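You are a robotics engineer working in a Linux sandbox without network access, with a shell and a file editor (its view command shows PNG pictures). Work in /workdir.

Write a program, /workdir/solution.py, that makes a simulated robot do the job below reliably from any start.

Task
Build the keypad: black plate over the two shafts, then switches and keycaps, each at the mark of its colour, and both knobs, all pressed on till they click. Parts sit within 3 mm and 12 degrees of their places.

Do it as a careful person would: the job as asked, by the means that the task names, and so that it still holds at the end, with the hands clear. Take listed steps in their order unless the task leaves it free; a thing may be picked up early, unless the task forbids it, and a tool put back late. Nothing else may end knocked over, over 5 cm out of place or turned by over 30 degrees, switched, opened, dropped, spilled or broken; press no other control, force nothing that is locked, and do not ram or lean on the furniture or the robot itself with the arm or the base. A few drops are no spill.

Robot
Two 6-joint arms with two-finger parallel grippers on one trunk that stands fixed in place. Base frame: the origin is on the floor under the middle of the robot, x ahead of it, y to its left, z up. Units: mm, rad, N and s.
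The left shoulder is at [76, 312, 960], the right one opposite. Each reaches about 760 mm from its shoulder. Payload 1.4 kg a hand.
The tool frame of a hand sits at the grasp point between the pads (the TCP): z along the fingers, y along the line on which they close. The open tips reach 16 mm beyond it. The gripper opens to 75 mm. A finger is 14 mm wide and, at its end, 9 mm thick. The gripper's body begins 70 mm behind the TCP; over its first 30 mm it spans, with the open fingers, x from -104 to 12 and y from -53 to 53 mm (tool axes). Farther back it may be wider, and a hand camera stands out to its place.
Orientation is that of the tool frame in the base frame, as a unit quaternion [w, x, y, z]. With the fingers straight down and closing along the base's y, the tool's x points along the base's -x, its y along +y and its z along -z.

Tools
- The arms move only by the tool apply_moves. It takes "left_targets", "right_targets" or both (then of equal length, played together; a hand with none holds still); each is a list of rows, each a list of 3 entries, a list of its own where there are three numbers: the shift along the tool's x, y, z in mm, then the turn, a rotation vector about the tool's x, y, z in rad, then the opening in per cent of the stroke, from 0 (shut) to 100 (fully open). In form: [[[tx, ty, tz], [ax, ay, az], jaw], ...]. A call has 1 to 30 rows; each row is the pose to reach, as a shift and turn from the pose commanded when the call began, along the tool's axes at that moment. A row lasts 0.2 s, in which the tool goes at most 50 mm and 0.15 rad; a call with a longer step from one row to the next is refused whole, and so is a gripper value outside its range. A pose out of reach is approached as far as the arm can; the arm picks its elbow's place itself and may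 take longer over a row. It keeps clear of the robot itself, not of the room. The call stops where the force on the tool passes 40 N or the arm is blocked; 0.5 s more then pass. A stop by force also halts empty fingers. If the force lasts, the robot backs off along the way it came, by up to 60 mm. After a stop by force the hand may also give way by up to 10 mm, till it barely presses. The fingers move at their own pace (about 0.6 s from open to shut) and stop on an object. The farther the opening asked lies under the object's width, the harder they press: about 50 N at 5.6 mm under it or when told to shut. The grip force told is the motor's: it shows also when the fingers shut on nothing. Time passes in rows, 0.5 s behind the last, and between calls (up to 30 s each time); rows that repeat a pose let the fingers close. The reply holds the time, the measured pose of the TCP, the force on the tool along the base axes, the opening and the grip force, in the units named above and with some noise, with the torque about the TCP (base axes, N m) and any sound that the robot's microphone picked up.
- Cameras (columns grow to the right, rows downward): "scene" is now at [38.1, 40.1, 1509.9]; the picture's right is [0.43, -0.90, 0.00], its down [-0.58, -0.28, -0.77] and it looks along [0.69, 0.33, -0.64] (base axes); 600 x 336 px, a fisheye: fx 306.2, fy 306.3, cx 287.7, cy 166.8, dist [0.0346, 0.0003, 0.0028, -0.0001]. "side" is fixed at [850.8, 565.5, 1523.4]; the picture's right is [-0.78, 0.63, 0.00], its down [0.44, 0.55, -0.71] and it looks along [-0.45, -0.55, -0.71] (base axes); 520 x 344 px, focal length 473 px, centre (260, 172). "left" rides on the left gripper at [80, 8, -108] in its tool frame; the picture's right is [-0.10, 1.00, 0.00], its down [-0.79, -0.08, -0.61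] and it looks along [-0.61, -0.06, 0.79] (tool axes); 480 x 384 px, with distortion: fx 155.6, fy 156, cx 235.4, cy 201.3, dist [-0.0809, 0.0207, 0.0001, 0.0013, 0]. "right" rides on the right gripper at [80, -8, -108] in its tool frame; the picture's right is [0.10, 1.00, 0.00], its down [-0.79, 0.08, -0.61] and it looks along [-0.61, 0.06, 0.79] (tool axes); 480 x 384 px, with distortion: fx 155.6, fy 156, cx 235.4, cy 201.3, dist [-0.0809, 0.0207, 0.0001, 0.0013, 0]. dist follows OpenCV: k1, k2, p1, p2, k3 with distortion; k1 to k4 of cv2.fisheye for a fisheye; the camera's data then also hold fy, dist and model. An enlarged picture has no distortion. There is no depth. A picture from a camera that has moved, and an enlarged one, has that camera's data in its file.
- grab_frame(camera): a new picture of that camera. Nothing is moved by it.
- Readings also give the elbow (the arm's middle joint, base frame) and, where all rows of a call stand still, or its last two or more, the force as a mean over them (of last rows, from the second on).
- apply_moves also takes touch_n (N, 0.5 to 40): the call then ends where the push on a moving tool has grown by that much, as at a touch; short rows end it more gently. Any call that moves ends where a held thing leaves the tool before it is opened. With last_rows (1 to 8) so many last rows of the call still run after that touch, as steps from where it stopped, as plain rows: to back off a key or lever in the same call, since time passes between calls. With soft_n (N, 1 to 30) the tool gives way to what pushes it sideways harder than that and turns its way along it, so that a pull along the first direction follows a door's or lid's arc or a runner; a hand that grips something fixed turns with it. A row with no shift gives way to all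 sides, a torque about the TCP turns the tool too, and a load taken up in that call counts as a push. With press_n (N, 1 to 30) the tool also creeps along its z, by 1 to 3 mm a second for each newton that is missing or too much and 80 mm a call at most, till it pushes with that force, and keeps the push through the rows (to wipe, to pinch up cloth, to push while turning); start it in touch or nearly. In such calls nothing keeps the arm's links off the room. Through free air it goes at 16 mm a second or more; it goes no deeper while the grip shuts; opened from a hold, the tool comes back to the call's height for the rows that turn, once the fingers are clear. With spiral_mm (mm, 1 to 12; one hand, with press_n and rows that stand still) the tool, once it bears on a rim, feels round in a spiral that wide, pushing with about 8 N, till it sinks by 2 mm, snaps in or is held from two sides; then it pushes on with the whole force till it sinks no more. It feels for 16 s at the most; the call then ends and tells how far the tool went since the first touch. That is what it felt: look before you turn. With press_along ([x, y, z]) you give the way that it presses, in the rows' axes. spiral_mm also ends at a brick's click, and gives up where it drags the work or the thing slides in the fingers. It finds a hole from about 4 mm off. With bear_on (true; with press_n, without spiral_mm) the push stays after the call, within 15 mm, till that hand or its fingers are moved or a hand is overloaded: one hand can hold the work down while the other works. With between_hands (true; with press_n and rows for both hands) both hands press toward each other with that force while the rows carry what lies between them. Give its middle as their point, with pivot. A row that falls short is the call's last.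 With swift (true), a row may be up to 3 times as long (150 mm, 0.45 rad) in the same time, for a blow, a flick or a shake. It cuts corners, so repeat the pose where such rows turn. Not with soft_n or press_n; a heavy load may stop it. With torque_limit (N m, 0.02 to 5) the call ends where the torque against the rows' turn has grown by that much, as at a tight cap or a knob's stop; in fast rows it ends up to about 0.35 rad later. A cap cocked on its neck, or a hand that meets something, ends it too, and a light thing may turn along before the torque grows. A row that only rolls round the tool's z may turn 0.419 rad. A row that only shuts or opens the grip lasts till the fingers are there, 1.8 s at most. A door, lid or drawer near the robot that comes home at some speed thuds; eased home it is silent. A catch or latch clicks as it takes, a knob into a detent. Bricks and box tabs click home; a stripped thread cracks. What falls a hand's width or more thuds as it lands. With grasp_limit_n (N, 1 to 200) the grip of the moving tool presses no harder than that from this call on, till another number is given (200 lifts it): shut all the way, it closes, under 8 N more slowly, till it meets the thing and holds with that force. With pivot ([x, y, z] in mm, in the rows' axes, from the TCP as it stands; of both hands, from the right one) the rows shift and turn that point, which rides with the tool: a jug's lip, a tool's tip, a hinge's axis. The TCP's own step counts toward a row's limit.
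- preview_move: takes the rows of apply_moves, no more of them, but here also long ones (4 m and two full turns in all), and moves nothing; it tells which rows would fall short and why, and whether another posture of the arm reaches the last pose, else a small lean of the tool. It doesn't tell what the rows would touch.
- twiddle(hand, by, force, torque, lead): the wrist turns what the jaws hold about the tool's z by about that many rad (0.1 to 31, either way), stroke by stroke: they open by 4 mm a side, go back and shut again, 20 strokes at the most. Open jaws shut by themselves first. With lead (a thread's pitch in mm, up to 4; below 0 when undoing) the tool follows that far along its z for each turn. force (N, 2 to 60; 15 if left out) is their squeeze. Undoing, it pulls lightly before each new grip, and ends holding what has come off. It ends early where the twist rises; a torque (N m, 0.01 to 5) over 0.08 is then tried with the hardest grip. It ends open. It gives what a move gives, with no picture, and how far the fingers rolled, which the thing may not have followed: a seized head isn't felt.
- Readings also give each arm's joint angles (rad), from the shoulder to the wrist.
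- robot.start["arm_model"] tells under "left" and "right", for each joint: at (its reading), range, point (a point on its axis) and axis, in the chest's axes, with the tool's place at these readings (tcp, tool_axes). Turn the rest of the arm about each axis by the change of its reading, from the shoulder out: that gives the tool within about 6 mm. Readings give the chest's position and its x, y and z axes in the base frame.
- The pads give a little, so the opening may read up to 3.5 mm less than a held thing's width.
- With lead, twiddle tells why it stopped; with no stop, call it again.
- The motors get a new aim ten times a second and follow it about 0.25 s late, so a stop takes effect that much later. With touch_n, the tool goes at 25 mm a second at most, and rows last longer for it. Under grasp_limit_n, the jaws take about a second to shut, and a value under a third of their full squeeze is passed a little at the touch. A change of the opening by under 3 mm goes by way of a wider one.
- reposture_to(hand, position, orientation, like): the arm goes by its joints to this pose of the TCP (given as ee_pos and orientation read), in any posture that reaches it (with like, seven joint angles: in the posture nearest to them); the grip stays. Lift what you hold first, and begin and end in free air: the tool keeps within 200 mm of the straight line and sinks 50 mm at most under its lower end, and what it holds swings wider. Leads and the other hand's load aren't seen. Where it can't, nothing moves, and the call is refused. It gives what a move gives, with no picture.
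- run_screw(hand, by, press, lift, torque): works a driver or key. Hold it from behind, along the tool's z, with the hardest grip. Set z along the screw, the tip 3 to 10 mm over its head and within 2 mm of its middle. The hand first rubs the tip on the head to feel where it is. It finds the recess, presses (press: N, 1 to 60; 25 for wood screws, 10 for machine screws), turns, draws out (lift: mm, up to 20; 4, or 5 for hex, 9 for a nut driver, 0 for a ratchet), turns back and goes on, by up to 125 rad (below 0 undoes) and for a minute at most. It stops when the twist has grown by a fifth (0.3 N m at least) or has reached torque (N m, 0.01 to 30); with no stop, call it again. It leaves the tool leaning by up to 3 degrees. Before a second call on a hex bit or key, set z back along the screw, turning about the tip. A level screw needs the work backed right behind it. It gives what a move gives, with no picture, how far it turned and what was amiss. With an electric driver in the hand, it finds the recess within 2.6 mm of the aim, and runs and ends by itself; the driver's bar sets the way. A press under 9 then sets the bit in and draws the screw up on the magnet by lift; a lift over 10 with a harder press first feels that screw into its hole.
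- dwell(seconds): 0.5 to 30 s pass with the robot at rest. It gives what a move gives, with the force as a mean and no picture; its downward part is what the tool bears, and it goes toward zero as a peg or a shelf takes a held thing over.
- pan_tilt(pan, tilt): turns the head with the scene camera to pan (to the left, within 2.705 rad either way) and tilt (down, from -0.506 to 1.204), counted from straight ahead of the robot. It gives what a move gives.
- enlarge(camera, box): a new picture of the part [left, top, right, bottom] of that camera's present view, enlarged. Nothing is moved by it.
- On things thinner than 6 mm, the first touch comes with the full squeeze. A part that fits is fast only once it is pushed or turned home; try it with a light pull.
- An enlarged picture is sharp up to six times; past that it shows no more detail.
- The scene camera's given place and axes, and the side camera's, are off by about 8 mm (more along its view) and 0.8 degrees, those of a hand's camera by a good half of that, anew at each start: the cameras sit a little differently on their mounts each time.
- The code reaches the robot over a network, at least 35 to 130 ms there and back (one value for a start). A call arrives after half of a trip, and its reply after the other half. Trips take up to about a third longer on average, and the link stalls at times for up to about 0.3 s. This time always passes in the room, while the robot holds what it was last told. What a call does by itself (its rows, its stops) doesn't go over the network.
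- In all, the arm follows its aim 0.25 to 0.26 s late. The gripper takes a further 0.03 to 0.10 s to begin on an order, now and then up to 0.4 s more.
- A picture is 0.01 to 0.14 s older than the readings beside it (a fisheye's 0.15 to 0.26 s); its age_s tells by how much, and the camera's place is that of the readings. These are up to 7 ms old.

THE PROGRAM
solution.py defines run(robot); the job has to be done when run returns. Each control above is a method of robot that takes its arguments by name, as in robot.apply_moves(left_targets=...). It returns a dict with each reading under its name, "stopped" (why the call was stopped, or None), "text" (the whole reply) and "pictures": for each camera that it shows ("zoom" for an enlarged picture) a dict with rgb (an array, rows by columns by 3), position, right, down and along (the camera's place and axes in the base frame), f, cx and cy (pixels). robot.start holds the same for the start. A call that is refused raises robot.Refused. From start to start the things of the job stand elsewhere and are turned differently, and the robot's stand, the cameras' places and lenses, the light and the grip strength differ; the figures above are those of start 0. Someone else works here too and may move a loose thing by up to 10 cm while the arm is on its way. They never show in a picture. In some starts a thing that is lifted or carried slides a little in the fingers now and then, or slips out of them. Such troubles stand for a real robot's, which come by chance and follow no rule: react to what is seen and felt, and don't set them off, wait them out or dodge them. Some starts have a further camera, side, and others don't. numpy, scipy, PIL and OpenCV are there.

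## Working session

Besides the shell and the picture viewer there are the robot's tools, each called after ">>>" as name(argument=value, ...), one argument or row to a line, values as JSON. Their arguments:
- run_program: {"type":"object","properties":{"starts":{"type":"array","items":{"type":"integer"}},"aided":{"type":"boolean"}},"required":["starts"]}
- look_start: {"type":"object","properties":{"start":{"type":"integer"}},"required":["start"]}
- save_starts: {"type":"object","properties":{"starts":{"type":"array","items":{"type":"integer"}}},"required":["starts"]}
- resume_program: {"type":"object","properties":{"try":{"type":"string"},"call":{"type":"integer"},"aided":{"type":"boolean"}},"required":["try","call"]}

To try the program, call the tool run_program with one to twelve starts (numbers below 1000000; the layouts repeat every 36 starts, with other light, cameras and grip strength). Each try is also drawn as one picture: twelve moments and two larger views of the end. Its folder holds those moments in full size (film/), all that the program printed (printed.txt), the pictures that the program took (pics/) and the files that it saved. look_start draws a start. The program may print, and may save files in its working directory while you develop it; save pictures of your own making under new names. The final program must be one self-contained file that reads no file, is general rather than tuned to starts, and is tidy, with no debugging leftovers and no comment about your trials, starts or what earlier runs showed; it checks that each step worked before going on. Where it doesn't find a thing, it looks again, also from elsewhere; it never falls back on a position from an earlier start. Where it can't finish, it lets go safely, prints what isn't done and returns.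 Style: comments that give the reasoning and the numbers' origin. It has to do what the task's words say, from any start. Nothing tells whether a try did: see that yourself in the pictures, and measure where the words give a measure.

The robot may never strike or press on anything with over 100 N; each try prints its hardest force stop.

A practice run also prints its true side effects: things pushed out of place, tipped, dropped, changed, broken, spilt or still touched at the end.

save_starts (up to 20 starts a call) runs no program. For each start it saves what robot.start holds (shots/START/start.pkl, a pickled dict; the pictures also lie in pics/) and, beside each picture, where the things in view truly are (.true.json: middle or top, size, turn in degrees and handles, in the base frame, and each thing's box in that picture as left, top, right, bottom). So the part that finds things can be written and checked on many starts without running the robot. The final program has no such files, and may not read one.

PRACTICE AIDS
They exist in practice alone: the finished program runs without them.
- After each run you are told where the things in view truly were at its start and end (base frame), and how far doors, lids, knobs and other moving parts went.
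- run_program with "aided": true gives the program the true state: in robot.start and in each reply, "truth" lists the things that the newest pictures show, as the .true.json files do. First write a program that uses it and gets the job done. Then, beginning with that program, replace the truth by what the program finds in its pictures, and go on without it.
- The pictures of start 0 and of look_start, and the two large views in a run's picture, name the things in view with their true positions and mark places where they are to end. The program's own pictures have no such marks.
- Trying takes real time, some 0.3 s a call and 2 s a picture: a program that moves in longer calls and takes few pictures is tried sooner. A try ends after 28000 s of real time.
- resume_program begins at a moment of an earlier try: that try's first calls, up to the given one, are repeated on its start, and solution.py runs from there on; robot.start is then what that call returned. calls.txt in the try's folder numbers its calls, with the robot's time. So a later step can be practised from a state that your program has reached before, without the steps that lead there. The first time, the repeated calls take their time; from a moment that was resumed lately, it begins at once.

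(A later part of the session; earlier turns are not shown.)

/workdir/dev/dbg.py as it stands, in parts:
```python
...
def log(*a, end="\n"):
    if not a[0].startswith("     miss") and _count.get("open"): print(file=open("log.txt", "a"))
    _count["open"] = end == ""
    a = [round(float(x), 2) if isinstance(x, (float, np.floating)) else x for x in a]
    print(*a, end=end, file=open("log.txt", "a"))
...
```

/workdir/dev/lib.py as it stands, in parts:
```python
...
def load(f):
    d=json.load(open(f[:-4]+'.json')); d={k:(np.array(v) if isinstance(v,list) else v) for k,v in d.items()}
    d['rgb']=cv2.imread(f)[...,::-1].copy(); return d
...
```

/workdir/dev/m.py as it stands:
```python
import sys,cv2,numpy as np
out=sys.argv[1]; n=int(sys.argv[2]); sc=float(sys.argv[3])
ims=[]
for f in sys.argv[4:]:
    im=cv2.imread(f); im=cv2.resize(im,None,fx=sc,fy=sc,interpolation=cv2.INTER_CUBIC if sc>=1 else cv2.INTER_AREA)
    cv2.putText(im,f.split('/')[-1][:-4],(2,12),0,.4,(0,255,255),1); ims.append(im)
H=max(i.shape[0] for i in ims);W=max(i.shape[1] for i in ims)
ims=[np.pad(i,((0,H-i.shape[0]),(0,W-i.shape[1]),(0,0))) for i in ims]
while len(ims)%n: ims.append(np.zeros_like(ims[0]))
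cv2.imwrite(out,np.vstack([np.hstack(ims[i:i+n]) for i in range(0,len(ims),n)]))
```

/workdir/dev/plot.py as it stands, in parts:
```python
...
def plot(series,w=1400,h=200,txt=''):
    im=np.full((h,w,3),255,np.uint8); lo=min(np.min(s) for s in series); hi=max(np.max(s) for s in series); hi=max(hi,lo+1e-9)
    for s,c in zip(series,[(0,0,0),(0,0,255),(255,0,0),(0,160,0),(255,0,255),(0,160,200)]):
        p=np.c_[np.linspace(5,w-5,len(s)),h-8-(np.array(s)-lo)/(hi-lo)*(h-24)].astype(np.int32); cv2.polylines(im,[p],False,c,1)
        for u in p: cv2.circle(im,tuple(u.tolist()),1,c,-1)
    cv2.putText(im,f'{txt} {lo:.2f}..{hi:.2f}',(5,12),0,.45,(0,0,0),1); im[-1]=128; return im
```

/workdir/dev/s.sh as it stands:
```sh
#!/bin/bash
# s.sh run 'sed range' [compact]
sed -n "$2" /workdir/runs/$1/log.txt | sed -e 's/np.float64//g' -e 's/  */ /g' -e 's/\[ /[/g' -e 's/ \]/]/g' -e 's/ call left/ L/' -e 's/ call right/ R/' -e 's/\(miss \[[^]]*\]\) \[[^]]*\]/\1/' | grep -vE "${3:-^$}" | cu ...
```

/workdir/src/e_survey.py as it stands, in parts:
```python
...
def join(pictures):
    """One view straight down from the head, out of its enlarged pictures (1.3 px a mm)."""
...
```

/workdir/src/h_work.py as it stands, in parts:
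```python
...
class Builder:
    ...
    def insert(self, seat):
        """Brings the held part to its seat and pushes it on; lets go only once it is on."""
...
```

```bash
cd /workdir && tail -c 1700 dev/x6.py; ls runs/020_start5 runs/010_start3 | grep -v fit_; find runs -name steps.pkl; cat dev/t11.py | head -30; cat dev/plot.py
```

```text
       ln(shift(*rng.uniform(-15, 15, 2), 32) @ G, 20); ln(shift(z=14) @ G, 8)
                E = []
                if name == "A":
                    for it in range(2):
                        ln(shift(z=7) @ G, 4); ln(shift(z=2.5) @ G, 4); E.append(err(G))
                    ln(shift(z=-2) @ G, 3); E.append(err(G))
                elif name == "D":
                    for h in (10, 7, 4.5, 2.5):
                        ln(shift(z=h) @ G, 3); E.append(err(G))
                    E = E[2:]
                    ln(shift(z=-2) @ G, 3); E.append(err(G))
                else:
                    H = shift(z=2.5) @ G
                    cmd = L.read; aim = H
                    for it in range(3):
                        q = L.solve(aim)[0]; down = L.solve(shift(z=-10) @ aim)[0] - q
                        if name == "B": back = shift(z=12) @ aim
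                        else:
                            back = L.forward(q - down - np.where(abs(down) > 1e-3, np.sign(down), 1) * np.array([.008, .004, .008, .01, .01, 0]))
                        if name == "E": rows = [back, back, *straight(back, aim, 1.5), aim, aim]
                        else: rows = [back, back, *straight(back, aim, 4), aim]
                        cmd = raw(cmd, rows); E.append(err(G))
                        aim = shift(*(H[:3, 3] - L.read[:3, 3])) @ aim
                    goal = shift(*(G[:3, 3] - L.read[:3, 3] - 2 * UP)) @ cmd
                    goal = shift(z=goal[2, 3] - cmd[2, 3]) @ cmd
                    raw(cmd, [*straight(cmd, goal, 1.5 if name == "E" else 3), goal]); E.append(err(G)); E = E[1:]
                out.append((reach, name, np.array(E)))
    pickle.dump(out, open("x6.pkl", "wb"))
runs/010_start3:
calls.txt
film
film.png
log.txt
pics
printed.txt
solution.py
texts.txt

runs/020_start5:
calls.txt
film
film.png
log.txt
pics
printed.txt
solution.py
texts.txt
x6.pkl
runs/012_start3/steps.pkl
from lib import *
case,D,mount=pickle.load(open('../runs/011_start3/views.pkl','rb'))
def mk(t):
    v=View.__new__(View); v.rgb=t[0].astype(np.float32); v.focal,v.centre,v.pose=t[1:]; v.size=np.array([480,384]); v.eye=v.pose[:3,3]; return v
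D=[[mk(t) for t in vs] for vs in D]
CM=case_shape(COLOURS,marks_only=True); CS=case_shape(COLOURS); PS=plate_shape()
R=switch_shape('red'); G=switch_shape('green'); B=Shape().block(box_corners((-15,-15,4),(15,15,22)),'x'); 
ims=[]; out=[]
for vs in D:
    F=(finger_shape(75),vs[0].pose@inverse(mount))
    T,q=track(CM,case,[vs[0]],[F],[.02,.02,.03,6,6,4],(10,6,3))
    O=lambda T:[F,(PS,T),(R,T@shift(-42,0,-3)),(G,T@shift(14,0,-2)),(B,T@shift(-14,0,0)),(B,T@shift(14,-32,0))]
    T,q=track(CS,T,vs,O(T),[.02,.02,.03,6,6,4],(2.5,1.2,.6))
    o=O(T); P,qp=track(PS,T,vs,o[:1]+o[2:],[.001,.001,.01,1,1,.1],(1.5,1,.6))
    Rr,qr=track(R,o[2][1],vs[1:4],o[:1]+o[3:],[.001,.001,.05,2,2,2],(2,1,.6))
    Gg,qg=track(G,o[3][1],vs[1:4],o[:1]+o[4:],[.001,.001,.05,2,2,2],(2,1,.6))
    print(np.round([q,qp,qr,qg],2),to_vector(inverse(case)@T)*[57,57,57,1,1,1],(inverse(T)@P)[:3,3],(inverse(T)@Rr)[:3,3],(inverse(T)@Gg)[:3,3])
    ims.append(draw(vs[0],CS,T,O(T),sc=1.1)); out.append((T,F))
    if len(out) in(2,7): ims+=[draw(vs[1],PS,P,o[:1]+o[2:],sc=1.1),draw(vs[1],R,Rr,o[:1]+o[3:],sc=1.1)]
mont(ims[:12],3); pickle.dump([o[0] for o in out],open('t11.pkl','wb'))
import numpy as np,cv2
def plot(series,w=1400,h=200,txt=''):
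    im=np.full((h,w,3),255,np.uint8); lo=min(np.min(s) for s in series); hi=max(np.max(s) for s in series); hi=max(hi,lo+1e-9)
    for s,c in zip(series,[(0,0,0),(0,0,255),(255,0,0),(0,160,0),(255,0,255),(0,160,200)]):
        p=np.c_[np.linspace(5,w-5,len(s)),h-8-(np.array(s)-lo)/(hi-lo)*(h-24)].astype(np.int32); cv2.polylines(im,[p],False,c,1)
        for u in p: cv2.circle(im,tuple(u.tolist()),1,c,-1)
    cv2.putText(im,f'{txt} {lo:.2f}..{hi:.2f}',(5,12),0,.45,(0,0,0),1); im[-1]=128; return im
```

```bash
cd /workdir && cat > dev/t26.py <<'E'
import pickle,numpy as np,cv2,sys
sys.path.insert(0,'dev'); from plot import plot
D=pickle.load(open('runs/012_start3/steps.pkl','rb'))
c=np.array([d[1] for d in D]); q=np.array([d[2] for d in D])
ims=[]
for j in range(6):
    ims.append(plot([1e3*(c[:,j]-c[0,j]),1e3*(q[:,j]-c[0,j])],txt=f'j{j} mrad'))
cv2.imwrite('dev/a.png',np.vstack(ims))
o=pickle.load(open('runs/020_start5/x6.pkl','rb'))
np.set_printoptions(precision=2,suppress=True)
for n in 'ABCDE':
    E=np.array([e for r,m,e in o if m==n]); print(n,'mean',E.mean(0).ravel(),'sd',E.std(0).ravel())
E
python3 dev/t26.py
```

```text
A mean [ 0.04 -0.1   1.92 -0.02 -0.25  4.07  0.7   0.16  0.3 ] sd [0.68 0.49 2.2  0.67 0.54 1.66 0.63 0.5  1.66]
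B mean [-0.08  0.12  2.7   0.2  -0.1   2.63  0.05  0.   -1.98] sd [0.81 0.61 2.38 0.84 0.44 2.45 0.78 0.36 1.  ]
C mean [ 0.23 -0.25  1.53 -0.19  0.19  2.01 -0.08  0.17 -1.83] sd [0.72 0.58 2.11 0.57 0.45 1.91 0.58 0.53 1.42]
D mean [ 0.22 -0.16  5.42  0.    0.05  3.03  0.21 -0.1  -1.68] sd [0.61 0.36 1.9  0.82 0.44 1.78 1.09 0.57 2.83]
E mean [-0.2   0.15  1.44  0.34  0.05  3.89  0.35  0.18 -2.45] sd [0.69 0.7  2.19 0.73 0.43 2.39 0.75 0.65 1.21]
```

View /workdir/dev/a.png

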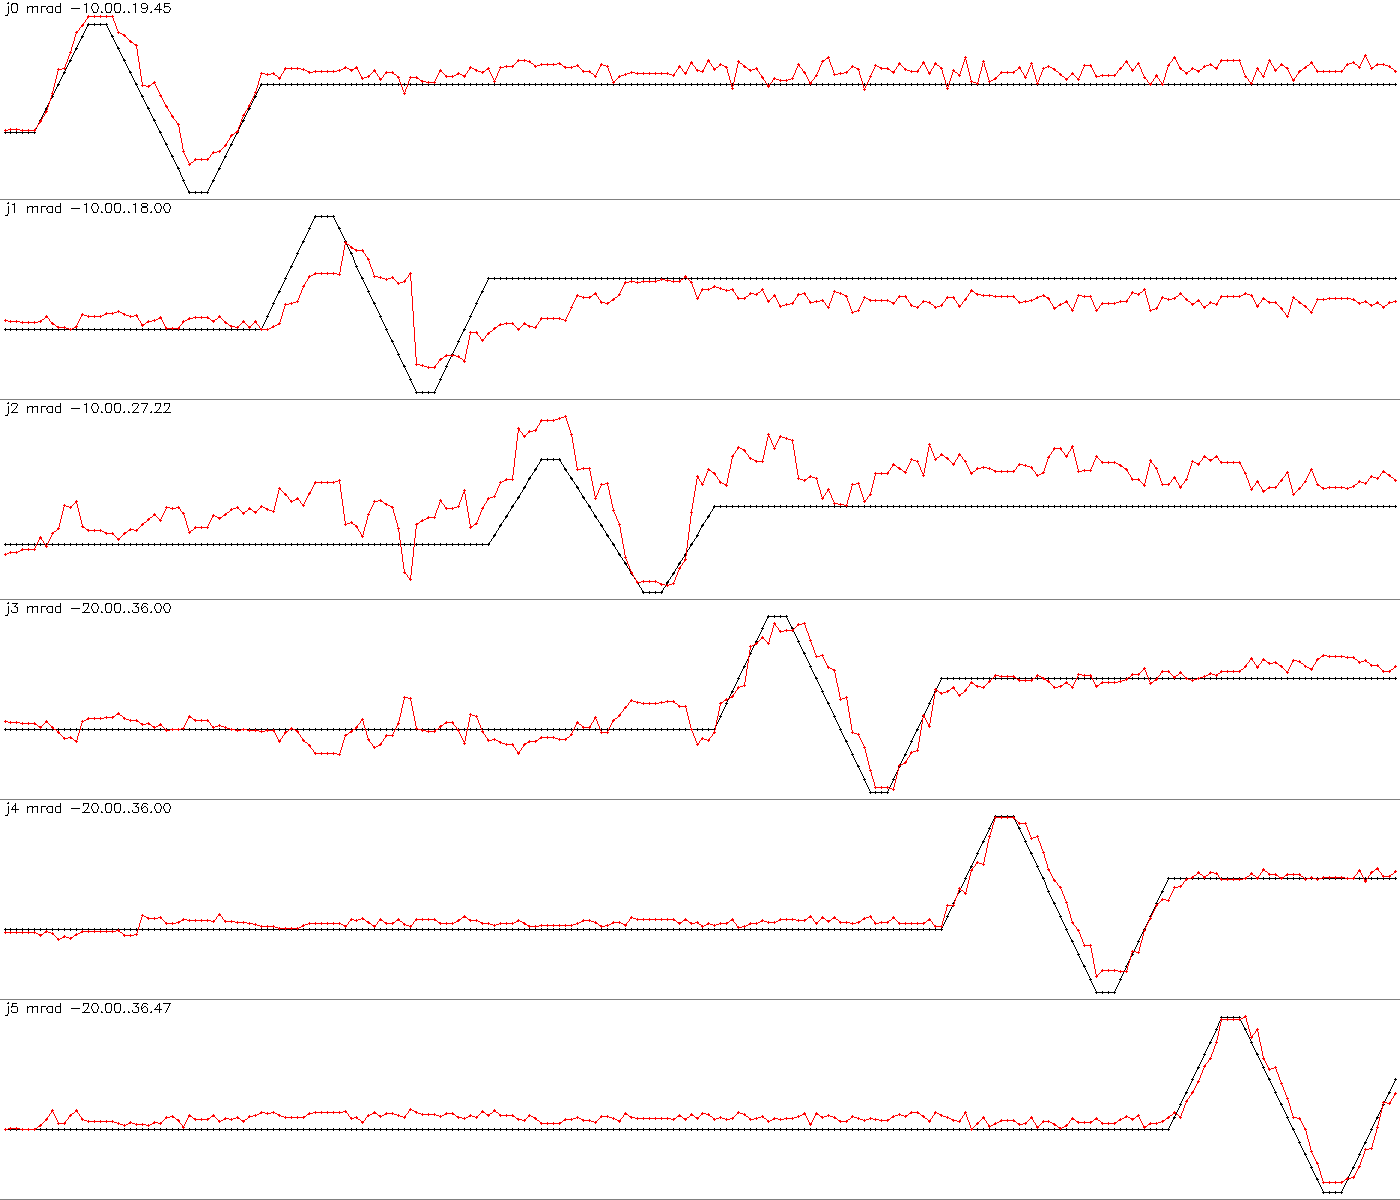

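```bash
cd /workdir && dev/s.sh 021_start0 '544,600p' ; echo; dev/s.sh 021_start2 '40,76p'
```

```text
plan blue keycap left 28.0 6.07 seat 5.37 [42. 0. 14.5] [0. 0. 90.]
 L 3 at [576.64 120.32 854.39] F [5. -0.9 0.5] 22.5 t=525.1 miss [1.81 -0.59 0.48]
 L 7 at [522.69 -21.29 859.98] F [1.3 -0.7 0.3] 27.3 t=527.1 miss [2.14 1.18 6.04]
 L 2 at [524.18 -23.7 840.94] F [10. -7.3 0.5] 27.3 t=528.2 miss [0.95 0.64 0.08]
spot blue keycap [532.94 -30.03 758.33] [-1.07 -1.09 8.31] off [0.33 -2.35 0.81] [(0.82)] 154
 L 6 at [527.69 -31.3 800.17] F [6.4 -5.9 -0.8] 27.3 t=530.5 miss [-0.73 -0.71 0.77]
part blue keycap [533.79 -30.1 758.79] [-0.21 -0.21 9.01] moved [1.44 -0.28 -0.17] [-0.22 -0.19 0.69] 0.78 155 
 take error [-2.21 0. -22.94]
 L 6 at [529.34 -30.13 780.66] F [2.5 -2.2 0.9] 27.3 t=532.5 miss [-0.53 0.58 0.45]
 L 5 at [529.73 -31.72 777.45] F [7.5 -6.1 2.4] 27.6 t=534.1 miss [0.98 -1.74 7.66]
 L 4 at [529.82 -31.02 776.67] F [-1.2 0.4 4.4] 27.5 t=535.5 miss [1.07 -1.03 11.86]
 L 3 at [530.66 -32.74 781.03] F [-5.4 3.7 1.8] 27.2 t=536.7 miss [0.79 -1.7 5.4]
 felt 763.62 seen 758.33 bench 758.96
part blue keycap [524.45 -29.77 763.39] [0.29 0.44 12.33] moved [-3.28 0.7 -0.23] [0.32 0.42 4.] 0.54 156 
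 take error [9.76 -3.36 0.78]
 L 4 at [525.64 -32.4 777.45] F [0.4 0.1 0.2] 27.2 t=538.3 miss [5.09 -1.78 -4.21]
part blue keycap [523.94 -30.89 763.29] [-0.17 0.33 8.08] moved [-3.96 -0.33 -0.32] [-0.14 0.34 -0.24] 0.49 157 
 take error [5.37 -1.65 3.84]
 L 3 at [517.94 -29.06 777.87] F [4.9 -3.5 -0.1] 27.2 t=539.7 miss [-2. 2.37 -3.91]
part blue keycap [524.53 -30.66 763.26] [0.02 0.27 7.94] moved [-3.34 -0.2 -0.36] [0.04 0.27 -0.39] 0.64 158 
 take error [-2.13 2.88 3.43]
 L 2 at [516.39 -29.56 779.6] F [2.8 -2.1 0.8] 27.2 t=540.9 miss [-4.19 1.63 -2.18]
part blue keycap [524.45 -30.51 763.26] [0.02 0.29 7.98] moved [-3.39 -0.03 -0.35] [0.04 0.29 -0.35] 0.64 159 
 take error [-3.73 2.36 1.81]
 L 2 at [519.23 -31.68 783.22] F [-3.1 2.9 -0.1] 27.2 t=542.1 miss [-1.32 -0.62 1.51]
part blue keycap [524.39 -30.49 763.27] [-0.31 0.31 6.73] moved [-3.45 -0. -0.35] [-0.29 0.33 -1.59] 0.66 160 
 take error [-1.34 -0.29 -1.65]
 L 4 at [519.73 -32.38 783.39] F [-1.9 2.8 0.3] 16.4 t=543.9 
held0 [5.07 0. 20.07] [0.01 -152.21 0.04]
 L 5 at [511.96 -26.55 846.9] F [-5.5 4.4 -1.7] 16.4 t=545.5 miss [0.15 0.1 -7.12]
 L 6 at [584.62 88.31 853.64] F [4.4 -2.8 0.6] 16.4 t=547.4 miss [-0.48 -1.62 -0.32]
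case [588.4 132.21 779.72] [-0.12 -0.13 -87.78] 0.92 161 
 L 4 at [586.05 88.24 839.95] F [3.1 -2. 0.1] 16.4 t=549.2 miss [0.82 -1.92 7.31]
part blue keycap [592.91 88.96 819.5] [-0.62 -0.24 2.94] moved [1.72 0.57 -0.42] [-0.38 0.59 0.9] 0.56 162 
 slid? [6.44 -0.55 -3.09] [-0.03 -1.36 0.28] 0.79
case [588.45 132.87 779.39] [-0.15 -0.16 -87.77] 0.9 163 
 L 5 at [581.11 88.46 833.24] F [1.1 -0.9 -0.2] 0.2 t=552.0 {'stopped': 'stopped in row 4 (left hand): the held thing left the tool; the com
SETBACK the left arm stopped: stopped in row 4 (left hand): the held thing left the tool; the commanded pose is now the measured one
 L 13 at [496.37 122.1 1052.95] F [-4.4 1.8 -2.4] 0.2 t=555.5 miss [-0.39 -0.6 3.52]
 L 25 at [135.68 587.96 1050.8] F [0.8 1.9 1.7] 0.2 t=561.4 miss [-1.06 1.52 1.37]
found knob [489.44 -62.09 759.04] [0.04 -0.11 36.57] 1.0
found knob [600.1 -11.53 758.95] [-0.01 -0.11 -2.27] 1.0
found blue keycap [636.97 114.59 758.86] [0.06 -0.54 64.09] 0.74
map 164
plan blue keycap left 28.0 11.3 seat 6.88 [42. 0. 14.5] [0. 0. 90.]
 L 24 at [516.32 153.51 1050.12] F [-2.1 1.3 -1.4] 26.8 t=575.0 miss [-0.54 -0.04 -0.7]
 L 11 at [616.52 121.3 847.06] F [-13. 4.4 -1.5] 26.8 t=577.8 miss [0.98 -0.62 4.84]
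spot blue keycap [637.1 112.61 758.18] [-0.94 0.38 150.82] off [0.13 -1.99 -0.67] [(0.65)] 165
plan blue keycap left 33.0 12.15 seat 8.82 [42. 0. 14.5] [0. 0. 90.]
 L 2 at [615.96 121.09 851.27] F [-4.2 1.3 -1.8] 26.8 t=582.9 miss [1.09 -0.64 -2.7]
 L 3 at [630.21 113.07 854.12] F [-9.9 2.6 0.6] 26.8 t=584.3 miss [-0.68 -2.54 0.13]
 L 2 at [633.87 113.86 846.85] F [1.3 -0.6 1.] 26.8 t=585.3 miss [0.83 -1.03 5.47]
spot blue keycap [639.02 114.63 757.94] [-0.91 0.49 151.62] off [1.92 2.03 -0.25] [(0.88)] 166
 L 6 at [634.4 118.13 797.55] F [0.5 0.2 1.4] 26.8 t=587.4 miss [0.38 0.76 -1.61]
part blue keycap [638.16 115.16 758.96] [0. 0. -28.37] moved [0. 0. 0.] [0. 0. 0.] 0.0 167 
SETBACK the blue keycap was lost from sight
 L 15 at [543.49 145.89 1039.84] F [0.9 -0.1 0.5] 26.8 t=591.4 miss [1.76 -1.81 -9.64]

found knob [352.94 226.04 761.77] [-0. 0.19 89.83] 1.0
found knob [442.99 178.46 762.06] [0.1 0.19 179.73] 1.0
found green keycap [290.46 148.06 760.89] [-0.11 -0.57 61.07] 0.99
found blue switch [200.76 611.45 760.85] [0.35 0.14 62.48] 0.96
found red keycap [216.77 277.4 763.54] [0.5 0.04 10.93] 0.95
found green switch [185.08 549.64 760.62] [0.35 0.27 59.15] 0.93
found yellow switch [256.36 576.51 761.63] [0.11 0.54 113.12] 0.93
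found red switch [322.83 525.74 761.78] [0.08 0.26 37.49] 0.87
found blue keycap [241.24 149.67 760.9] [0.09 -0.56 80.85] 0.87
found yellow keycap [385.86 301.36 762.91] [0.37 -0.03 35.95] 0.75
map 11
 L 11 at [290.86 374.7 1051.88] F [0. 1.2 0.9] 74.7 t=64.8 miss [0.23 5.37 1.33]
 L 6 at [268.89 358.09 934.14] F [-0.2 0.9 1.3] 74.7 t=66.6 miss [-1.1 -1.81 1.92]
found plate [183.27 402.08 774.53] [-0.01 0.45 90.48] 0.98
plan plate left 8.0 26.67 seat 0.27 [0. 0. 0.] [0. 0. 180.]
 L 5 at [187.53 400.23 932.14] F [2.1 0.3 0.9] 47.1 t=69.0 miss [1.32 -0.91 -2.17]
 L 5 at [185.92 399.4 874.74] F [-1.4 -0.9 2.] 47.1 t=70.4 {'left hand out of reach, approached as far as the arm can': "row 4 (row 4: the a
spot plate [181.2 403.86 775.23] [-0.2 0.61 90.8] off [-2.07 1.78 0.71] [(0.92)] 12
 L 8 at [185.92 399.3 874.44] F [0.8 0.1 1.4] 47.1 t=71.6 {'left hand out of reach, approached as far as the arm can': "row 1 (row 1: the ar
part plate [181.6 403.95 774.81] [-0.2 0.38 90.73] moved [0.09 -0.4 -0.43] [0.11 0.37 -0.07] 0.88 13 
 take error [-2.19 -0.86 -86.34]
 L 19 at [185.92 399.3 874.34] F [0.3 -0.9 1.7] 47.1 t=72.7 {'left hand out of reach, approached as far as the arm can': "row 1 (row 1: the 
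part plate [181.54 403.96 774.85] [-0.19 0.37 90.74] moved [0.09 -0.34 -0.39] [0.12 0.36 -0.06] 0.89 14 
 take error [-2.2 -0.82 -86.29]
 L 19 at [185.82 399.3 874.34] F [0.4 0.2 1.1] 47.1 t=73.9 {'left hand out of reach, approached as far as the arm can': "row 1 (row 1: the a
part plate [181.57 403.94 774.8] [-0.23 0.37 90.73] moved [0.08 -0.37 -0.43] [0.1 0.38 -0.07] 0.88 15 
 take error [-2.2 -0.77 -86.23]
 L 19 at [185.82 399.3 874.35] F [0.5 -1.2 1.4] 47.1 t=75.0 {'left hand out of reach, approached as far as the arm can': "row 1 (row 1: the 
part plate [181.6 403.96 774.82] [-0.2 0.37 90.72] moved [0.1 -0.4 -0.41] [0.11 0.36 -0.08] 0.89 16 
 take error [-2.22 -0.73 -86.21]
 L 19 at [185.82 399.3 874.35] F [1. -0.4 0.4] 47.1 t=76.1 {'left hand out of reach, approached as far as the arm can': "row 1 (row 1: the a
part plate [181.62 403.97 774.84] [-0.21 0.38 90.72] moved [0.11 -0.42 -0.4] [0.11 0.37 -0.08] 0.9 17 
 take error [-2.24 -0.69 -86.19]
 L 19 at [185.72 399.2 874.25] F [0.1 0.2 1.2] 47.1 t=77.2 {'left hand out of reach, approached as far as the arm can': "row 1 (row 1: the a
part plate [181.64 403.95 774.93] [-0.23 0.38 90.73] moved [0.09 -0.44 -0.3] [0.1 0.39 -0.07] 0.89 18 
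 take error [-2.22 -0.65 -86.09]
SETBACK the fingers do not get round the plate
```

```bash
cd /workdir && python3 dev/m.py dev/a.png 4 1 runs/021_start0/fit_15[4-9].jpg runs/021_start0/fit_16[0-3].jpg runs/021_start0/fit_166.jpg runs/021_start0/fit_167.jpg; grep -m2 "out of reach" runs/021_start2/log.txt | cut -c1-700
```

```text
  call left 5 at [185.92 399.4  874.74] F [-1.4 -0.9  2. ] 47.1 t=70.4 {'left hand out of reach, approached as far as the arm can': "row 4 (row 4: the arm would meet the robot's body; short by 20.0 mm and 0.0 rad)"}     miss [-0.26 -1.72 21.87] [-0.15 -0.11  0.28]
  call left 8 at [185.92 399.3  874.44] F [0.8 0.1 1.4] 47.1 t=71.6 {'left hand out of reach, approached as far as the arm can': "row 1 (row 1: the arm would meet the robot's body; short by 9.0 mm and 0.0 rad)"}     miss [ 2.01 -3.52 63.99] [-0.36  0.13  0.61]
```

View /workdir/dev/a.png

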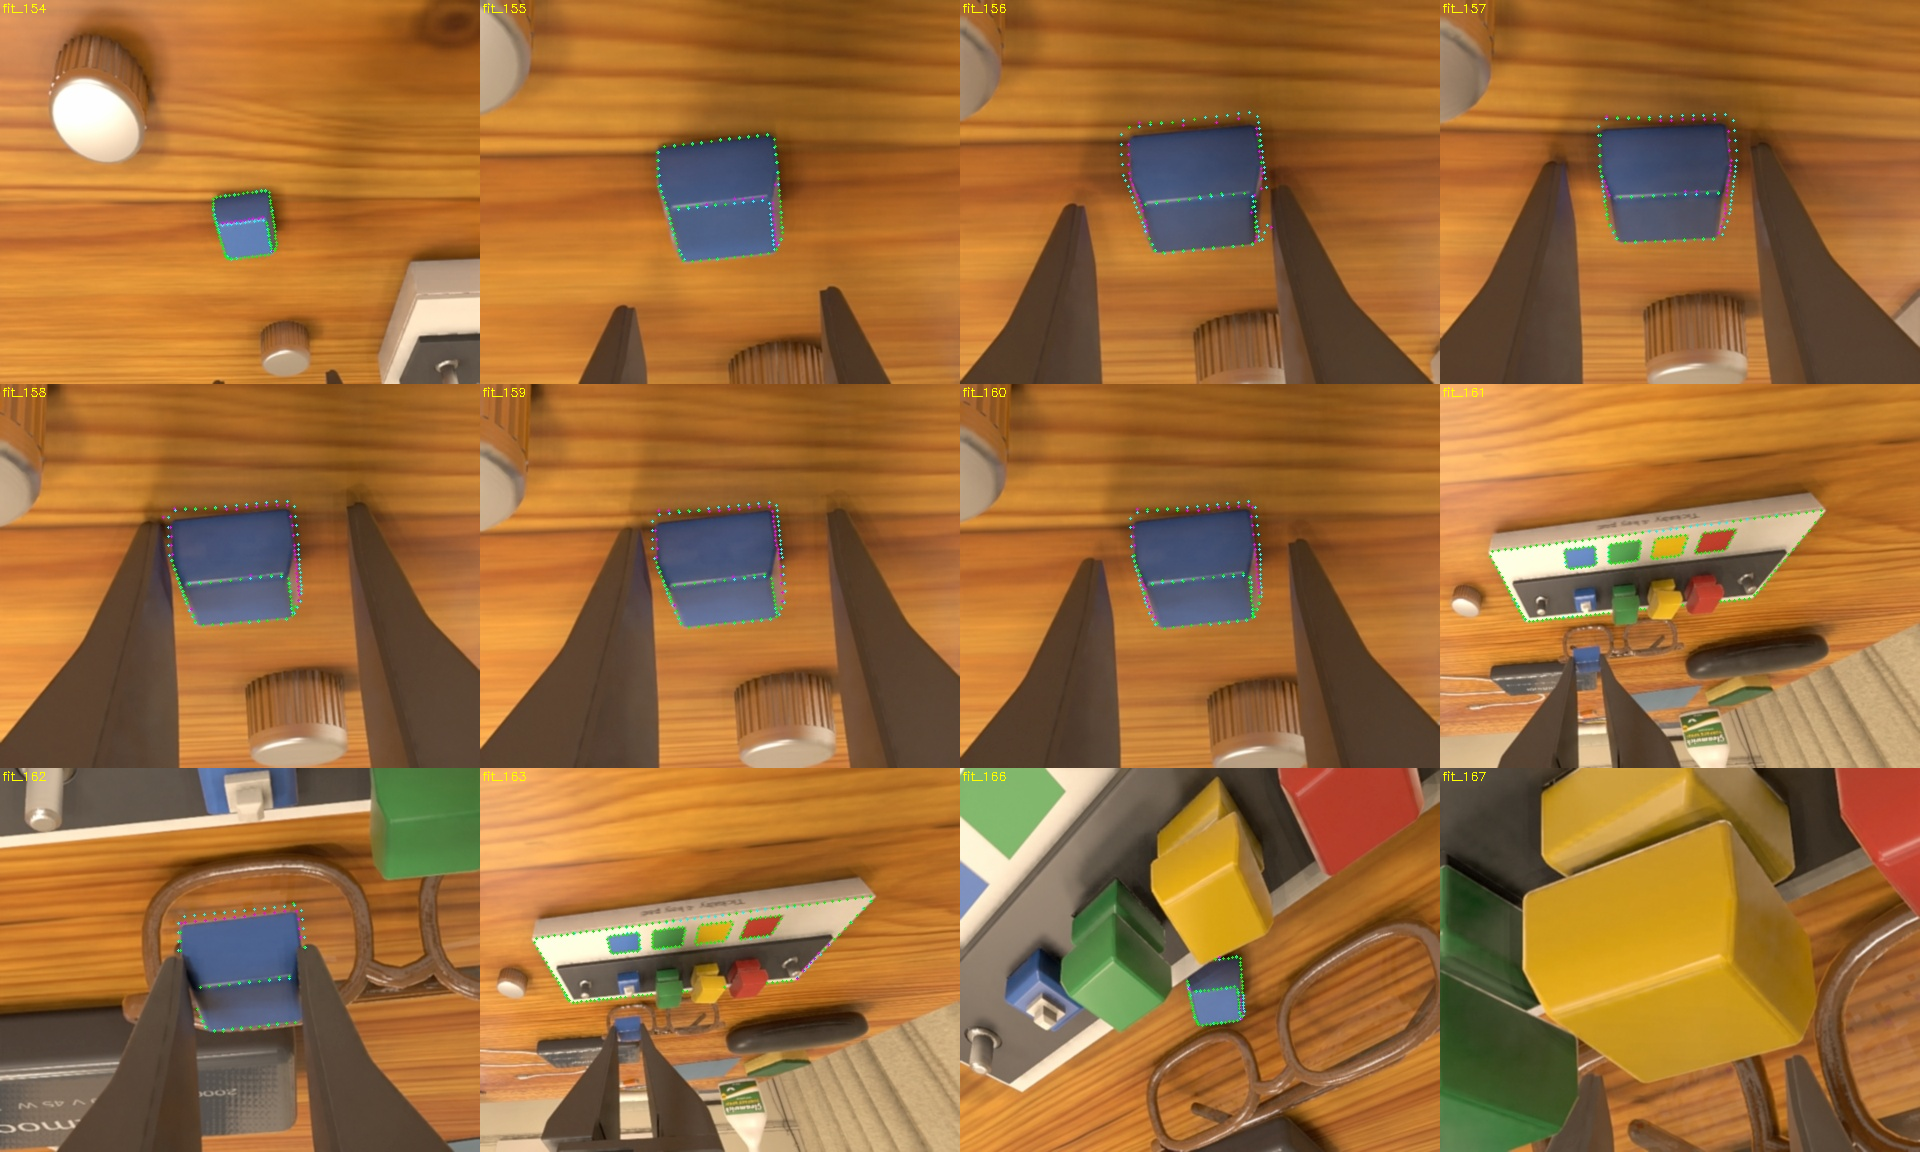

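```bash
cd /workdir && cat > dev/t27.py <<'E'
import re,sys,glob,numpy as np
np.set_printoptions(precision=1,suppress=True,linewidth=200)
runs=sorted(sum((glob.glob(f'runs/{a}*') for a in sys.argv[1:]),[]))
for r in runs:
    print('==',r); cur=None; out=''
    for l in open(r+'/log.txt'):
        m=re.match(r'\s+(TOUCH|ON2|ON|MISS) ([a-z ]+?) \[(.*?)\]',l)
        if l.startswith('plan') : 
            if out: print(out)
            out=' '.join(l.split()[1:5])[:26]+': '; last=None
        if m:
            v=np.array(m[3].split(),float)
            if m[1]=='MISS': last='M'; continue
            if m[1]=='TOUCH': out+=(' |' if last=='M' else ' ')+('%.1f,%.1f,%.0f'%tuple(v) if last=='M' or v[2]<3 else '.')
            else: out+=' %s %.1f,%.1f,%.1f'%(m[1],*v)
            last='T'
    print(out)
E
python3 dev/t27.py 021_start6 021_start0 021_start34; cat src/b_shapes.py | sed -n 60,189p
```

```text
== runs/021_start0
plate left 15.0 2.06:  |0.5,-1.0,-0
red switch left 22.0:  |0.7,0.1,0 ON2 0.3,0.0,-0.8
yellow switch left 22.0:  |3.5,-1.2,6 . . 0.6,0.3,3 ON2 0.4,0.1,-0.6
green switch left 22.0:  ON 0.2,-0.1,-0.5
blue switch left 28.0:  |0.2,-0.6,5 -0.7,-0.1,1 ON2 -0.0,-0.2,-0.2
red keycap left 28.0:  |1.6,-0.1,0 ON2 1.9,-0.3,0.1 |2.4,-0.1,0 ON2 2.0,0.2,-0.8
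yellow keycap left -20.0:  |-0.1,-0.1,1 ON2 0.0,0.1,-0.6
relay green keycap right: 
relay green keycap right: 
green keycap left 22.0:  |2.7,-0.4,0 ON2 5.4,0.3,-3.2
blue keycap left 28.0: 
blue keycap left 28.0: 
blue keycap left 33.0: 
blue keycap left 28.0: 
blue keycap left 33.0: 
blue keycap left 28.0: 
relay blue keycap left: 
blue keycap left 42.0: 
relay blue keycap left: 
knob left 22.0 0.37:  |1.6,2.9,7 |1.2,1.1,11 . . . |1.5,-0.5,11 . . . ON 1.3,0.4,-0.3
knob left 33.0 4.25:  ON 1.8,0.1,-0.7
relay blue keycap left: 
blue keycap left 28.0: 
relay blue keycap left: 
blue keycap left 28.0: 
relay blue keycap left: 
== runs/021_start34
plate left 8.0 2.39:  |0.4,1.6,7 |-0.9,1.8,7 . . . |-0.2,1.5,7 . . . |-1.0,1.6,7 . . . |-0.2,1.8,7 . . .
red switch left 15.0:  ON -0.1,-0.3,-0.3
yellow switch left 15.0:  ON -0.2,0.2,-0.1
green switch left 8.0:  |-0.8,3.1,6 . . . |-0.2,-0.4,1 ON2 -0.3,-0.1,0.3
blue switch left 15.0:  ON 0.2,-0.2,-0.5
red keycap left 15.0:  |0.7,0.2,1 ON2 1.0,0.0,-0.6
yellow keycap left 15.0:  |0.2,0.2,1 ON2 0.5,0.1,-0.1
green keycap left 8.0:  |0.3,0.7,1 ON2 -0.1,0.5,0.2
blue keycap left -10.0:  |0.1,0.2,1 ON2 0.3,0.6,-0.2
knob left 15.0 0.02:  ON 0.8,0.4,-1.4
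knob left 15.0 0.02:  ON 0.6,0.4,-0.6
== runs/021_start6
plate left 15.0 0.52:  |1.7,1.8,5 |-0.4,0.3,0
red switch left 15.0: 
red switch left 15.0:  |2.5,-2.1,6 . . . ON 0.4,-0.0,-0.8
yellow switch left 15.0:  |0.1,2.8,7 . . . ON -0.5,-0.0,0.1
green switch left 15.0: 
green switch left 15.0:  |0.7,2.0,6 . . . |0.5,0.0,0 ON2 0.5,0.3,0.1
blue switch left 22.0:  |1.2,2.5,6 . . . |2.9,2.6,6 . . . |1.5,0.8,6 . . . |0.7,1.9,6 . . . |1.3,0.7,6 . . . |-1.3,-0.2,6 . .
blue switch left 22.0:  ON 0.4,-0.0,-0.5
red keycap left 15.0:  |1.2,0.1,0 ON2 1.0,0.3,-0.6
yellow keycap left 15.0:  |0.7,0.0,1 ON2 0.7,0.2,0.3 |0.6,-0.3,1 ON2 0.8,-0.2,0.0
relay green keycap right: 
relay green keycap right: 
green keycap left 15.0: 
green keycap left 15.0:  |0.4,1.5,1 ON2 0.3,1.4,0.4 |1.2,-0.2,1 ON2 3.3,-0.3,-2.0 |2.1,-0.5,-2 ON2 3.2,-0.4,-2.0 |-0.1,1.4,0 ON2 -1.2,1.5,-0.4 |1.4,0.1,-2 ON2 3.7,0.1,-2.4 |-0.3,1.6,1 ON2 -2.4,1.6,0.5
green keycap left 15.0:  |1.8,-0.3,0 ON2 1.6,0.0,-1.1
blue keycap right -20.0:  |-1.3,1.9,3 -1.5,1.6,3 0.2,-1.8,0 ON2 0.1,-1.6,0.1 |0.1,0.8,0 ON2 0.4,0.1,-1.0
relay knob right 28.02: 
knob left 15.0 0.02:  |0.4,0.5,12 . . . |1.7,1.3,12 . . . |-0.5,0.3,12 . ON -0.4,-0.7,0.8
knob right 28.0 0.77:  ON 1.1,0.1,-1.0

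    def patch(self, outline, paint, step, brink=False):
        """A painted area, anticlockwise, on top of the last block. At the block's brink an edge
        does not count where its wall shows as a thin strip, whose foot could be taken for it."""
        for start, end in zip(outline, np.roll(outline, -1, axis=0)):
            outward = unit(np.cross(end - start, UP))
            self.edge(start, end, (UP, outward if brink else 0.01 * outward - UP), paint, step)
            if brink:
                self.edge(start, end, (outward - 0.3 * UP, -UP), paint, step)
        return self

    @property
    def edges(self):
        if self._edges is None:
            self._edges = [np.array(column) for column in zip(*self.samples)]
        return self._edges


def rectangle(x, y, length, width, z=0.0):
    signs = np.array([(-1, -1), (1, -1), (1, 1), (-1, 1)])
    return np.c_[signs * (length / 2, width / 2) + (x, y), np.full(4, z)]


def circle(radius, z, count=36):
    angles = np.arange(count) * 2 * np.pi / count
    return np.c_[radius * np.cos(angles), radius * np.sin(angles), np.full(count, z)]


@functools.cache
def case_shape(order, marks_only=False):
    shape = Shape().block(box_corners(CASE_LOW, CASE_HIGH), "body")
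    for x, colour in zip(SOCKET_X, order):
        shape.patch(rectangle(x, MARK_Y, 19.9, 13.3, 0.3), colour, 3)
    if not marks_only:
        shape.patch(rectangle(0, -7, 196, 66), "pale", 4, brink=True)
    for x in SHAFT_X:
        shape.stack([(0.1, 4.5), (COLLAR, 4.5), (16, 3)], "steel", None, x, 8)
    return shape


def plate_shape():
    # Its sides mirror what is near, so only the top's rims count.
    shape = Shape().stack([(0, 91.85, 17.85), (3.7, 91.85, 17.85)], "dark", 3, rims=(1,))
    for x in SOCKET_X:
        shape.patch(rectangle(x, 0, 14.8, 14.8, 3.7), "any", 2)
    return shape


def switch_shape(colour):
    shape = Shape(glossy=True).stack([(-0.2, 5.8), (1.5, 6.87), (7, 6.87)], "dark", rims=(0, 1))
    shape.stack([(7, 7.72), (13.8, 7.72), (15.4, 6.35)], colour)
    shape.stack([(15.4, 3.55), (17.3, 3.55)], "pale")
    return shape.stack([(17.3, 2.2), (20, 2.2), (21.25, 1.45)], "pale", rims=(1, 2))


def keycap_shape(colour):
    return Shape(glossy=True).stack([(0, 8.97), (6.6, 9.0), (10.9, 7.35)], colour, ridge=True)


def knob_shape():
    # Its fluted side mirrors the table, so only the top counts.
    shape = Shape().stack([(0, 11), (15, 11), (16, 10.45)], "steel", None, sides=12)
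    return shape.patch(circle(10.45, 16), "pale", 2)


class Part:
    """A part, its place on the case, and where it was last seen."""

    # width: between the pads.  turns: how many ways round it fits (24 stands for any).
    # low: of the pads over its underside; a switch's plate level is 6.5 mm up its side.
    # middle: the height of its painted patch.  depth: of its underside over the case's top
    # when home.  rim: the same when it has missed and stands on a shaft, plate or stem.
    KINDS = {
        # kind:   width, turns, low, middle, depth, rim
        "plate":  (36.0, 2, 0.0, 3.7, 0.0, 16.0),
        "switch": (15.5, 4, 8.0, 11.0, -2.5, 4.0),
        "keycap": (18.0, 4, 1.0, 5.4, 14.5, 18.75),
        "knob":   (22.0, 24, 4.0, 16.0, 5.0, 16.0),
    }

    def __init__(self, kind, x, paint, shape):
        self.kind, self.paint, self.shape = kind, paint, shape
        self.name = f"{paint} {kind}" if paint in COLOURS else kind
        self.width, self.turns, self.low, self.middle, depth, rim = self.KINDS[kind]
        self.seat, self.entry = shift(x, 0, depth), rim - depth
        self.top = shape.corners[:, 2].max()
        self.pose = None
        # Whether it was let go in its seat, was heard to catch there, and was then seen to be home.
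        self.placed = self.clicked = self.home = False

    def turned(self, pose):
        """The poses in which the part looks and fits the same."""
        return [pose @ turn("z", 2 * np.pi * k / self.turns) for k in range(self.turns)]

    def nearest(self, pose, other):
        """Of those poses, the one that is turned most like the other."""
        if self.kind == "knob":
            return pose @ turn("z", yaw_of(inverse(pose) @ other))
        return max(self.turned(pose), key=lambda option: np.trace(inverse(option) @ other))


def keypad_parts(order):
    """The parts in the order of fitting."""
    return [Part("plate", 0, "dark", plate_shape()),
            *(Part("switch", x, colour, switch_shape(colour)) for x, colour in zip(SOCKET_X, order)),
            *(Part("keycap", x, colour, keycap_shape(colour)) for x, colour in zip(SOCKET_X, order)),
            *(Part("knob", x, "pale", knob_shape()) for x in SHAFT_X)]


# The pads are 14 mm wide and end 16 mm beyond the TCP. The hand's camera shows the fingers
# tapering to a tip 1.8 mm thick at (8, 12) in the tool's x and z; the far edge slopes.
PAD_HALF, PAD_END, PAD_THICK = 7.0, 16.0, 9.0
TIP_X, TIP_Z = 8.0, 11.9


@functools.cache
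def finger_shape(opening):
    shape = Shape()
    sections = [(TIP_Z, -3.5, 1.8), (-14.6, -26, 6.4), (-49, -68, 21.5)]
    front = np.array([1.0, 0, 0])
    for side, pair in itertools.product((-1, 1), zip(sections, sections[1:])):
        shape.block(np.vstack([box_corners((back, side * opening / 2, z),
                                           (TIP_X, side * (opening / 2 + thick), z))
                               for z, back, thick in pair]), "dark")
        start, end = (np.array([TIP_X, side * (opening / 2 + thick), z]) for z, _, thick in pair)
        shape.edge(start, end + (0 if start[2] == TIP_Z else 0.6) * (start - end),
                   (front, unit(side * np.cross(front, end - start))), "dark", 1.5)
        if start[2] == TIP_Z:
            shape.edge(start - (0, side * 1.6, 0), start - (0, side * 0.5, 0), (front, UP), "dark", 0.25)
    return shape
```

```bash
cd /workdir && W=120 dev/s.sh 021_start6 '913,1044p' '^case|take error|MISS' | awk '/TOUCH|ON2|part|slid|held|felt/{print p; print; p=""; next}{p=$0}' | grep -v '^$'; W=120 dev/s.sh 021_start6 '765,836p' '^case|take error|MISS' | awk '/TOUCH|ON2|held|felt/{print p; print; p=""; next}{p=$0}' | grep -v '^$'
```

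```text
 L 6 at [351.96 62.36 800.44] F [-1.5 -0.7 1.2] 27.1 t=784.9 miss [-0.7 -0.84 -1.83]
part green keycap [355.94 60.49 759.55] [0.29 0.16 -37.05] moved [2.2 -0.16 -2.4] [0.21 0.24 0.19] 0.75 247 
 L 3 at [353.59 62.68 778.19] F [0.2 -0.8 2.] 27.1 t=791.1 miss [0.2 0.3 1.8]
 felt 760.94 seen 756.59 bench 761.95
part green keycap [354.89 61.31 760.83] [0.5 0.53 -36.62] moved [0.24 -0.09 -0.11] [0.3 0.65 0.62] 0.75 248 
 L 4 at [353.49 62.48 778.18] F [-0.7 -1. 2.2] 17.2 t=792.9 
held0 [2.67 0.01 17.24] [0.01 -165.2 0.11]
 L 4 at [509.17 61.15 831.47] F [-4.5 1.8 -0.1] 17.2 t=799.9 miss [-2.11 1.38 -0.23]
part green keycap [509.45 58.89 813.77] [0.03 0.58 -81.35] moved [0.52 0.06 -0.34] [-0. 0.19 0.07] 0.63 250 
 slid? [2.75 -0.32 -2.35] [0.12 0.67 -0.24] 0.92
 L 8 at [512.13 62.75 816.32] F [3.8 -1.5 3.1] 17.2 t=806.6 miss [5.64 -2.61 12.44]
 TOUCH green keycap [0.42 1.53 0.75] [0.35 -0.43 0.07]
 L 10 at [511.03 62.86 814.7] F [-3.2 0.8 7.4] 17.2 t=809.4 miss [17.83 -8.2 36.26]
 ON2 green keycap [0.29 1.37 0.44] [0.05 -0.3 -0.01] False
 L 9 at [510.69 63.14 834.63] F [-0.5 0.6 -0.8] 17.2 t=812.1 miss [0.74 1.67 1.84]
part green keycap [511.14 57.21 814.35] [-1.17 -1.14 -81.58] moved [1.63 0.04 0.] [0.02 -1.45 -0.11] 0.92 256 
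 L 7 at [510.42 61.57 816.48] F [-7.4 4.3 1.4] 17.2 t=820.5 miss [4.87 -1.54 12.03]
 TOUCH green keycap [1.19 -0.21 0.67] [0.21 -0.06 -0.34]
 L 10 at [511. 60.86 812.29] F [1.5 -1. 7.5] 17.2 t=823.4 miss [17.08 -9.62 33.73]
 ON2 green keycap [3.33 -0.34 -2.03] [0.21 -0.64 -0.55] False
 L 9 at [509.84 62.82 829.14] F [-1.6 0.9 -1.4] 17.2 t=826.0 miss [-1.17 0.17 -4.25]
part green keycap [509.92 57.63 808.96] [-0.51 0. -81.7] moved [1.36 -0.12 0.23] [0.03 -1.7 -0.05] 0.86 264 
 L 8 at [511.13 59.86 813.91] F [-4. 1.4 2.2] 17.2 t=834.7 miss [4.06 -2.76 9.83]
 TOUCH green keycap [2.09 -0.53 -1.86] [-0.24 -0.36 -0.27]
 L 10 at [510.72 60.18 812.25] F [-1.2 0.1 9.3] 17.2 t=837.5 miss [16.58 -10.83 33.38]
 ON2 green keycap [3.16 -0.4 -2.02] [0.07 -0.6 -0.31] False
 L 8 at [510.26 62.61 831.02] F [-12.8 4.3 -0.8] 17.2 t=840.0 miss [-0.5 0.5 -1.97]
part green keycap [510.74 56.23 810.93] [-0.41 0.31 -81.25] moved [2.71 0.13 0.39] [0.07 -1.77 0.09] 0.94 272 
 slid? [0.7 -0.06 -0.49] [-0.07 -1.47 0.13] 0.96
 L 7 at [512.55 66.28 816.58] F [-0.8 0.9 2.6] 17.2 t=846.3 miss [6.02 -1.12 11.44]
 TOUCH green keycap [-0.14 1.4 0.] [0.18 -0.13 0.06]
 L 9 at [511.96 65.3 814.86] F [7.5 -3.7 7.9] 17.2 t=849.0 miss [17.62 -6.86 34.94]
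 ON2 green keycap [-1.24 1.49 -0.44] [0.27 -0.21 0.19] False
 L 8 at [512.74 64.68 833.5] F [0.7 -0.6 0.] 17.2 t=851.4 miss [2.3 2.23 -0.44]
part green keycap [513.32 59.41 813.22] [0.5 -0.15 -81.] moved [1.68 0.05 0.19] [0.09 -1.7 0.08] 0.94 278 
 L 8 at [511.36 59.29 814.4] F [-1.3 0.8 1.7] 17.2 t=860.0 miss [5.03 -1.92 9.85]
 TOUCH green keycap [1.41 0.05 -2.2] [0.33 -0.25 -0.06]
 L 10 at [511.71 60.88 812.25] F [-0.8 0.4 7.8] 17.2 t=862.9 miss [17.6 -9.67 32.99]
 ON2 green keycap [3.7 0.06 -2.41] [0.3 -0.42 -0.49] False
 L 9 at [509.23 63.42 827.2] F [-2.4 0.8 -1.2] 17.2 t=865.5 miss [-2.05 0.26 -6.36]
part green keycap [509.25 58.5 806.93] [-0.29 0.29 -81.28] moved [1.18 -0.13 0.17] [0.08 -1.64 0.14] 0.84 286 
 L 8 at [512.14 66.48 816.21] F [-3.8 1.5 2.8] 17.2 t=871.2 miss [5.32 -1.4 12.08]
 TOUCH green keycap [-0.34 1.55 0.81] [0.28 -0.04 -0.]
 L 10 at [510.97 64.41 814.4] F [-3.2 2.1 8.] 17.2 t=874.1 miss [16.65 -6.53 36.07]
 ON2 green keycap [-2.35 1.59 0.53] [-0.01 -0.01 0.26] False
 L 3 at [353.8 -81.06 779.76] F [0.4 0.4 2.3] 27.0 t=611.6 miss [0.3 0.4 1.7]
 felt 762.5 seen 754.14 bench 761.95
 L 4 at [354.18 -79.87 779.69] F [-2.2 2.8 0.5] 17.0 t=614.6 
held0 [2.67 -0.03 17.16] [-0.06 -165.01 -0.42]
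 L 8 at [506.55 85.89 813.59] F [4.8 -1.9 4.1] 17.0 t=630.9 miss [5.56 -2.02 12.02]
 TOUCH yellow keycap [0.69 0.01 0.58] [0.18 -0.48 0.22]
 L 9 at [505.94 85.99 811.58] F [-3.3 2.3 7.7] 17.0 t=633.5 miss [17.52 -7.83 33.94]
 ON2 yellow keycap [0.65 0.22 0.34] [-0.17 -0.3 0.28] False
 L 7 at [506.3 85.78 813.31] F [0.2 -0.5 3.4] 17.0 t=643.7 miss [5.22 -1.44 12.23]
 TOUCH yellow keycap [0.6 -0.27 1.22] [0.42 -0.31 -0.18]
 L 9 at [505.6 85.29 810.78] F [-2. 0.9 8.8] 17.0 t=646.4 {'heard': 'snap'} miss [16.88 -8.33 33.76]
 ON2 yellow keycap [0.83 -0.17 0.04] [0.33 -0.3 -0.13] True
```

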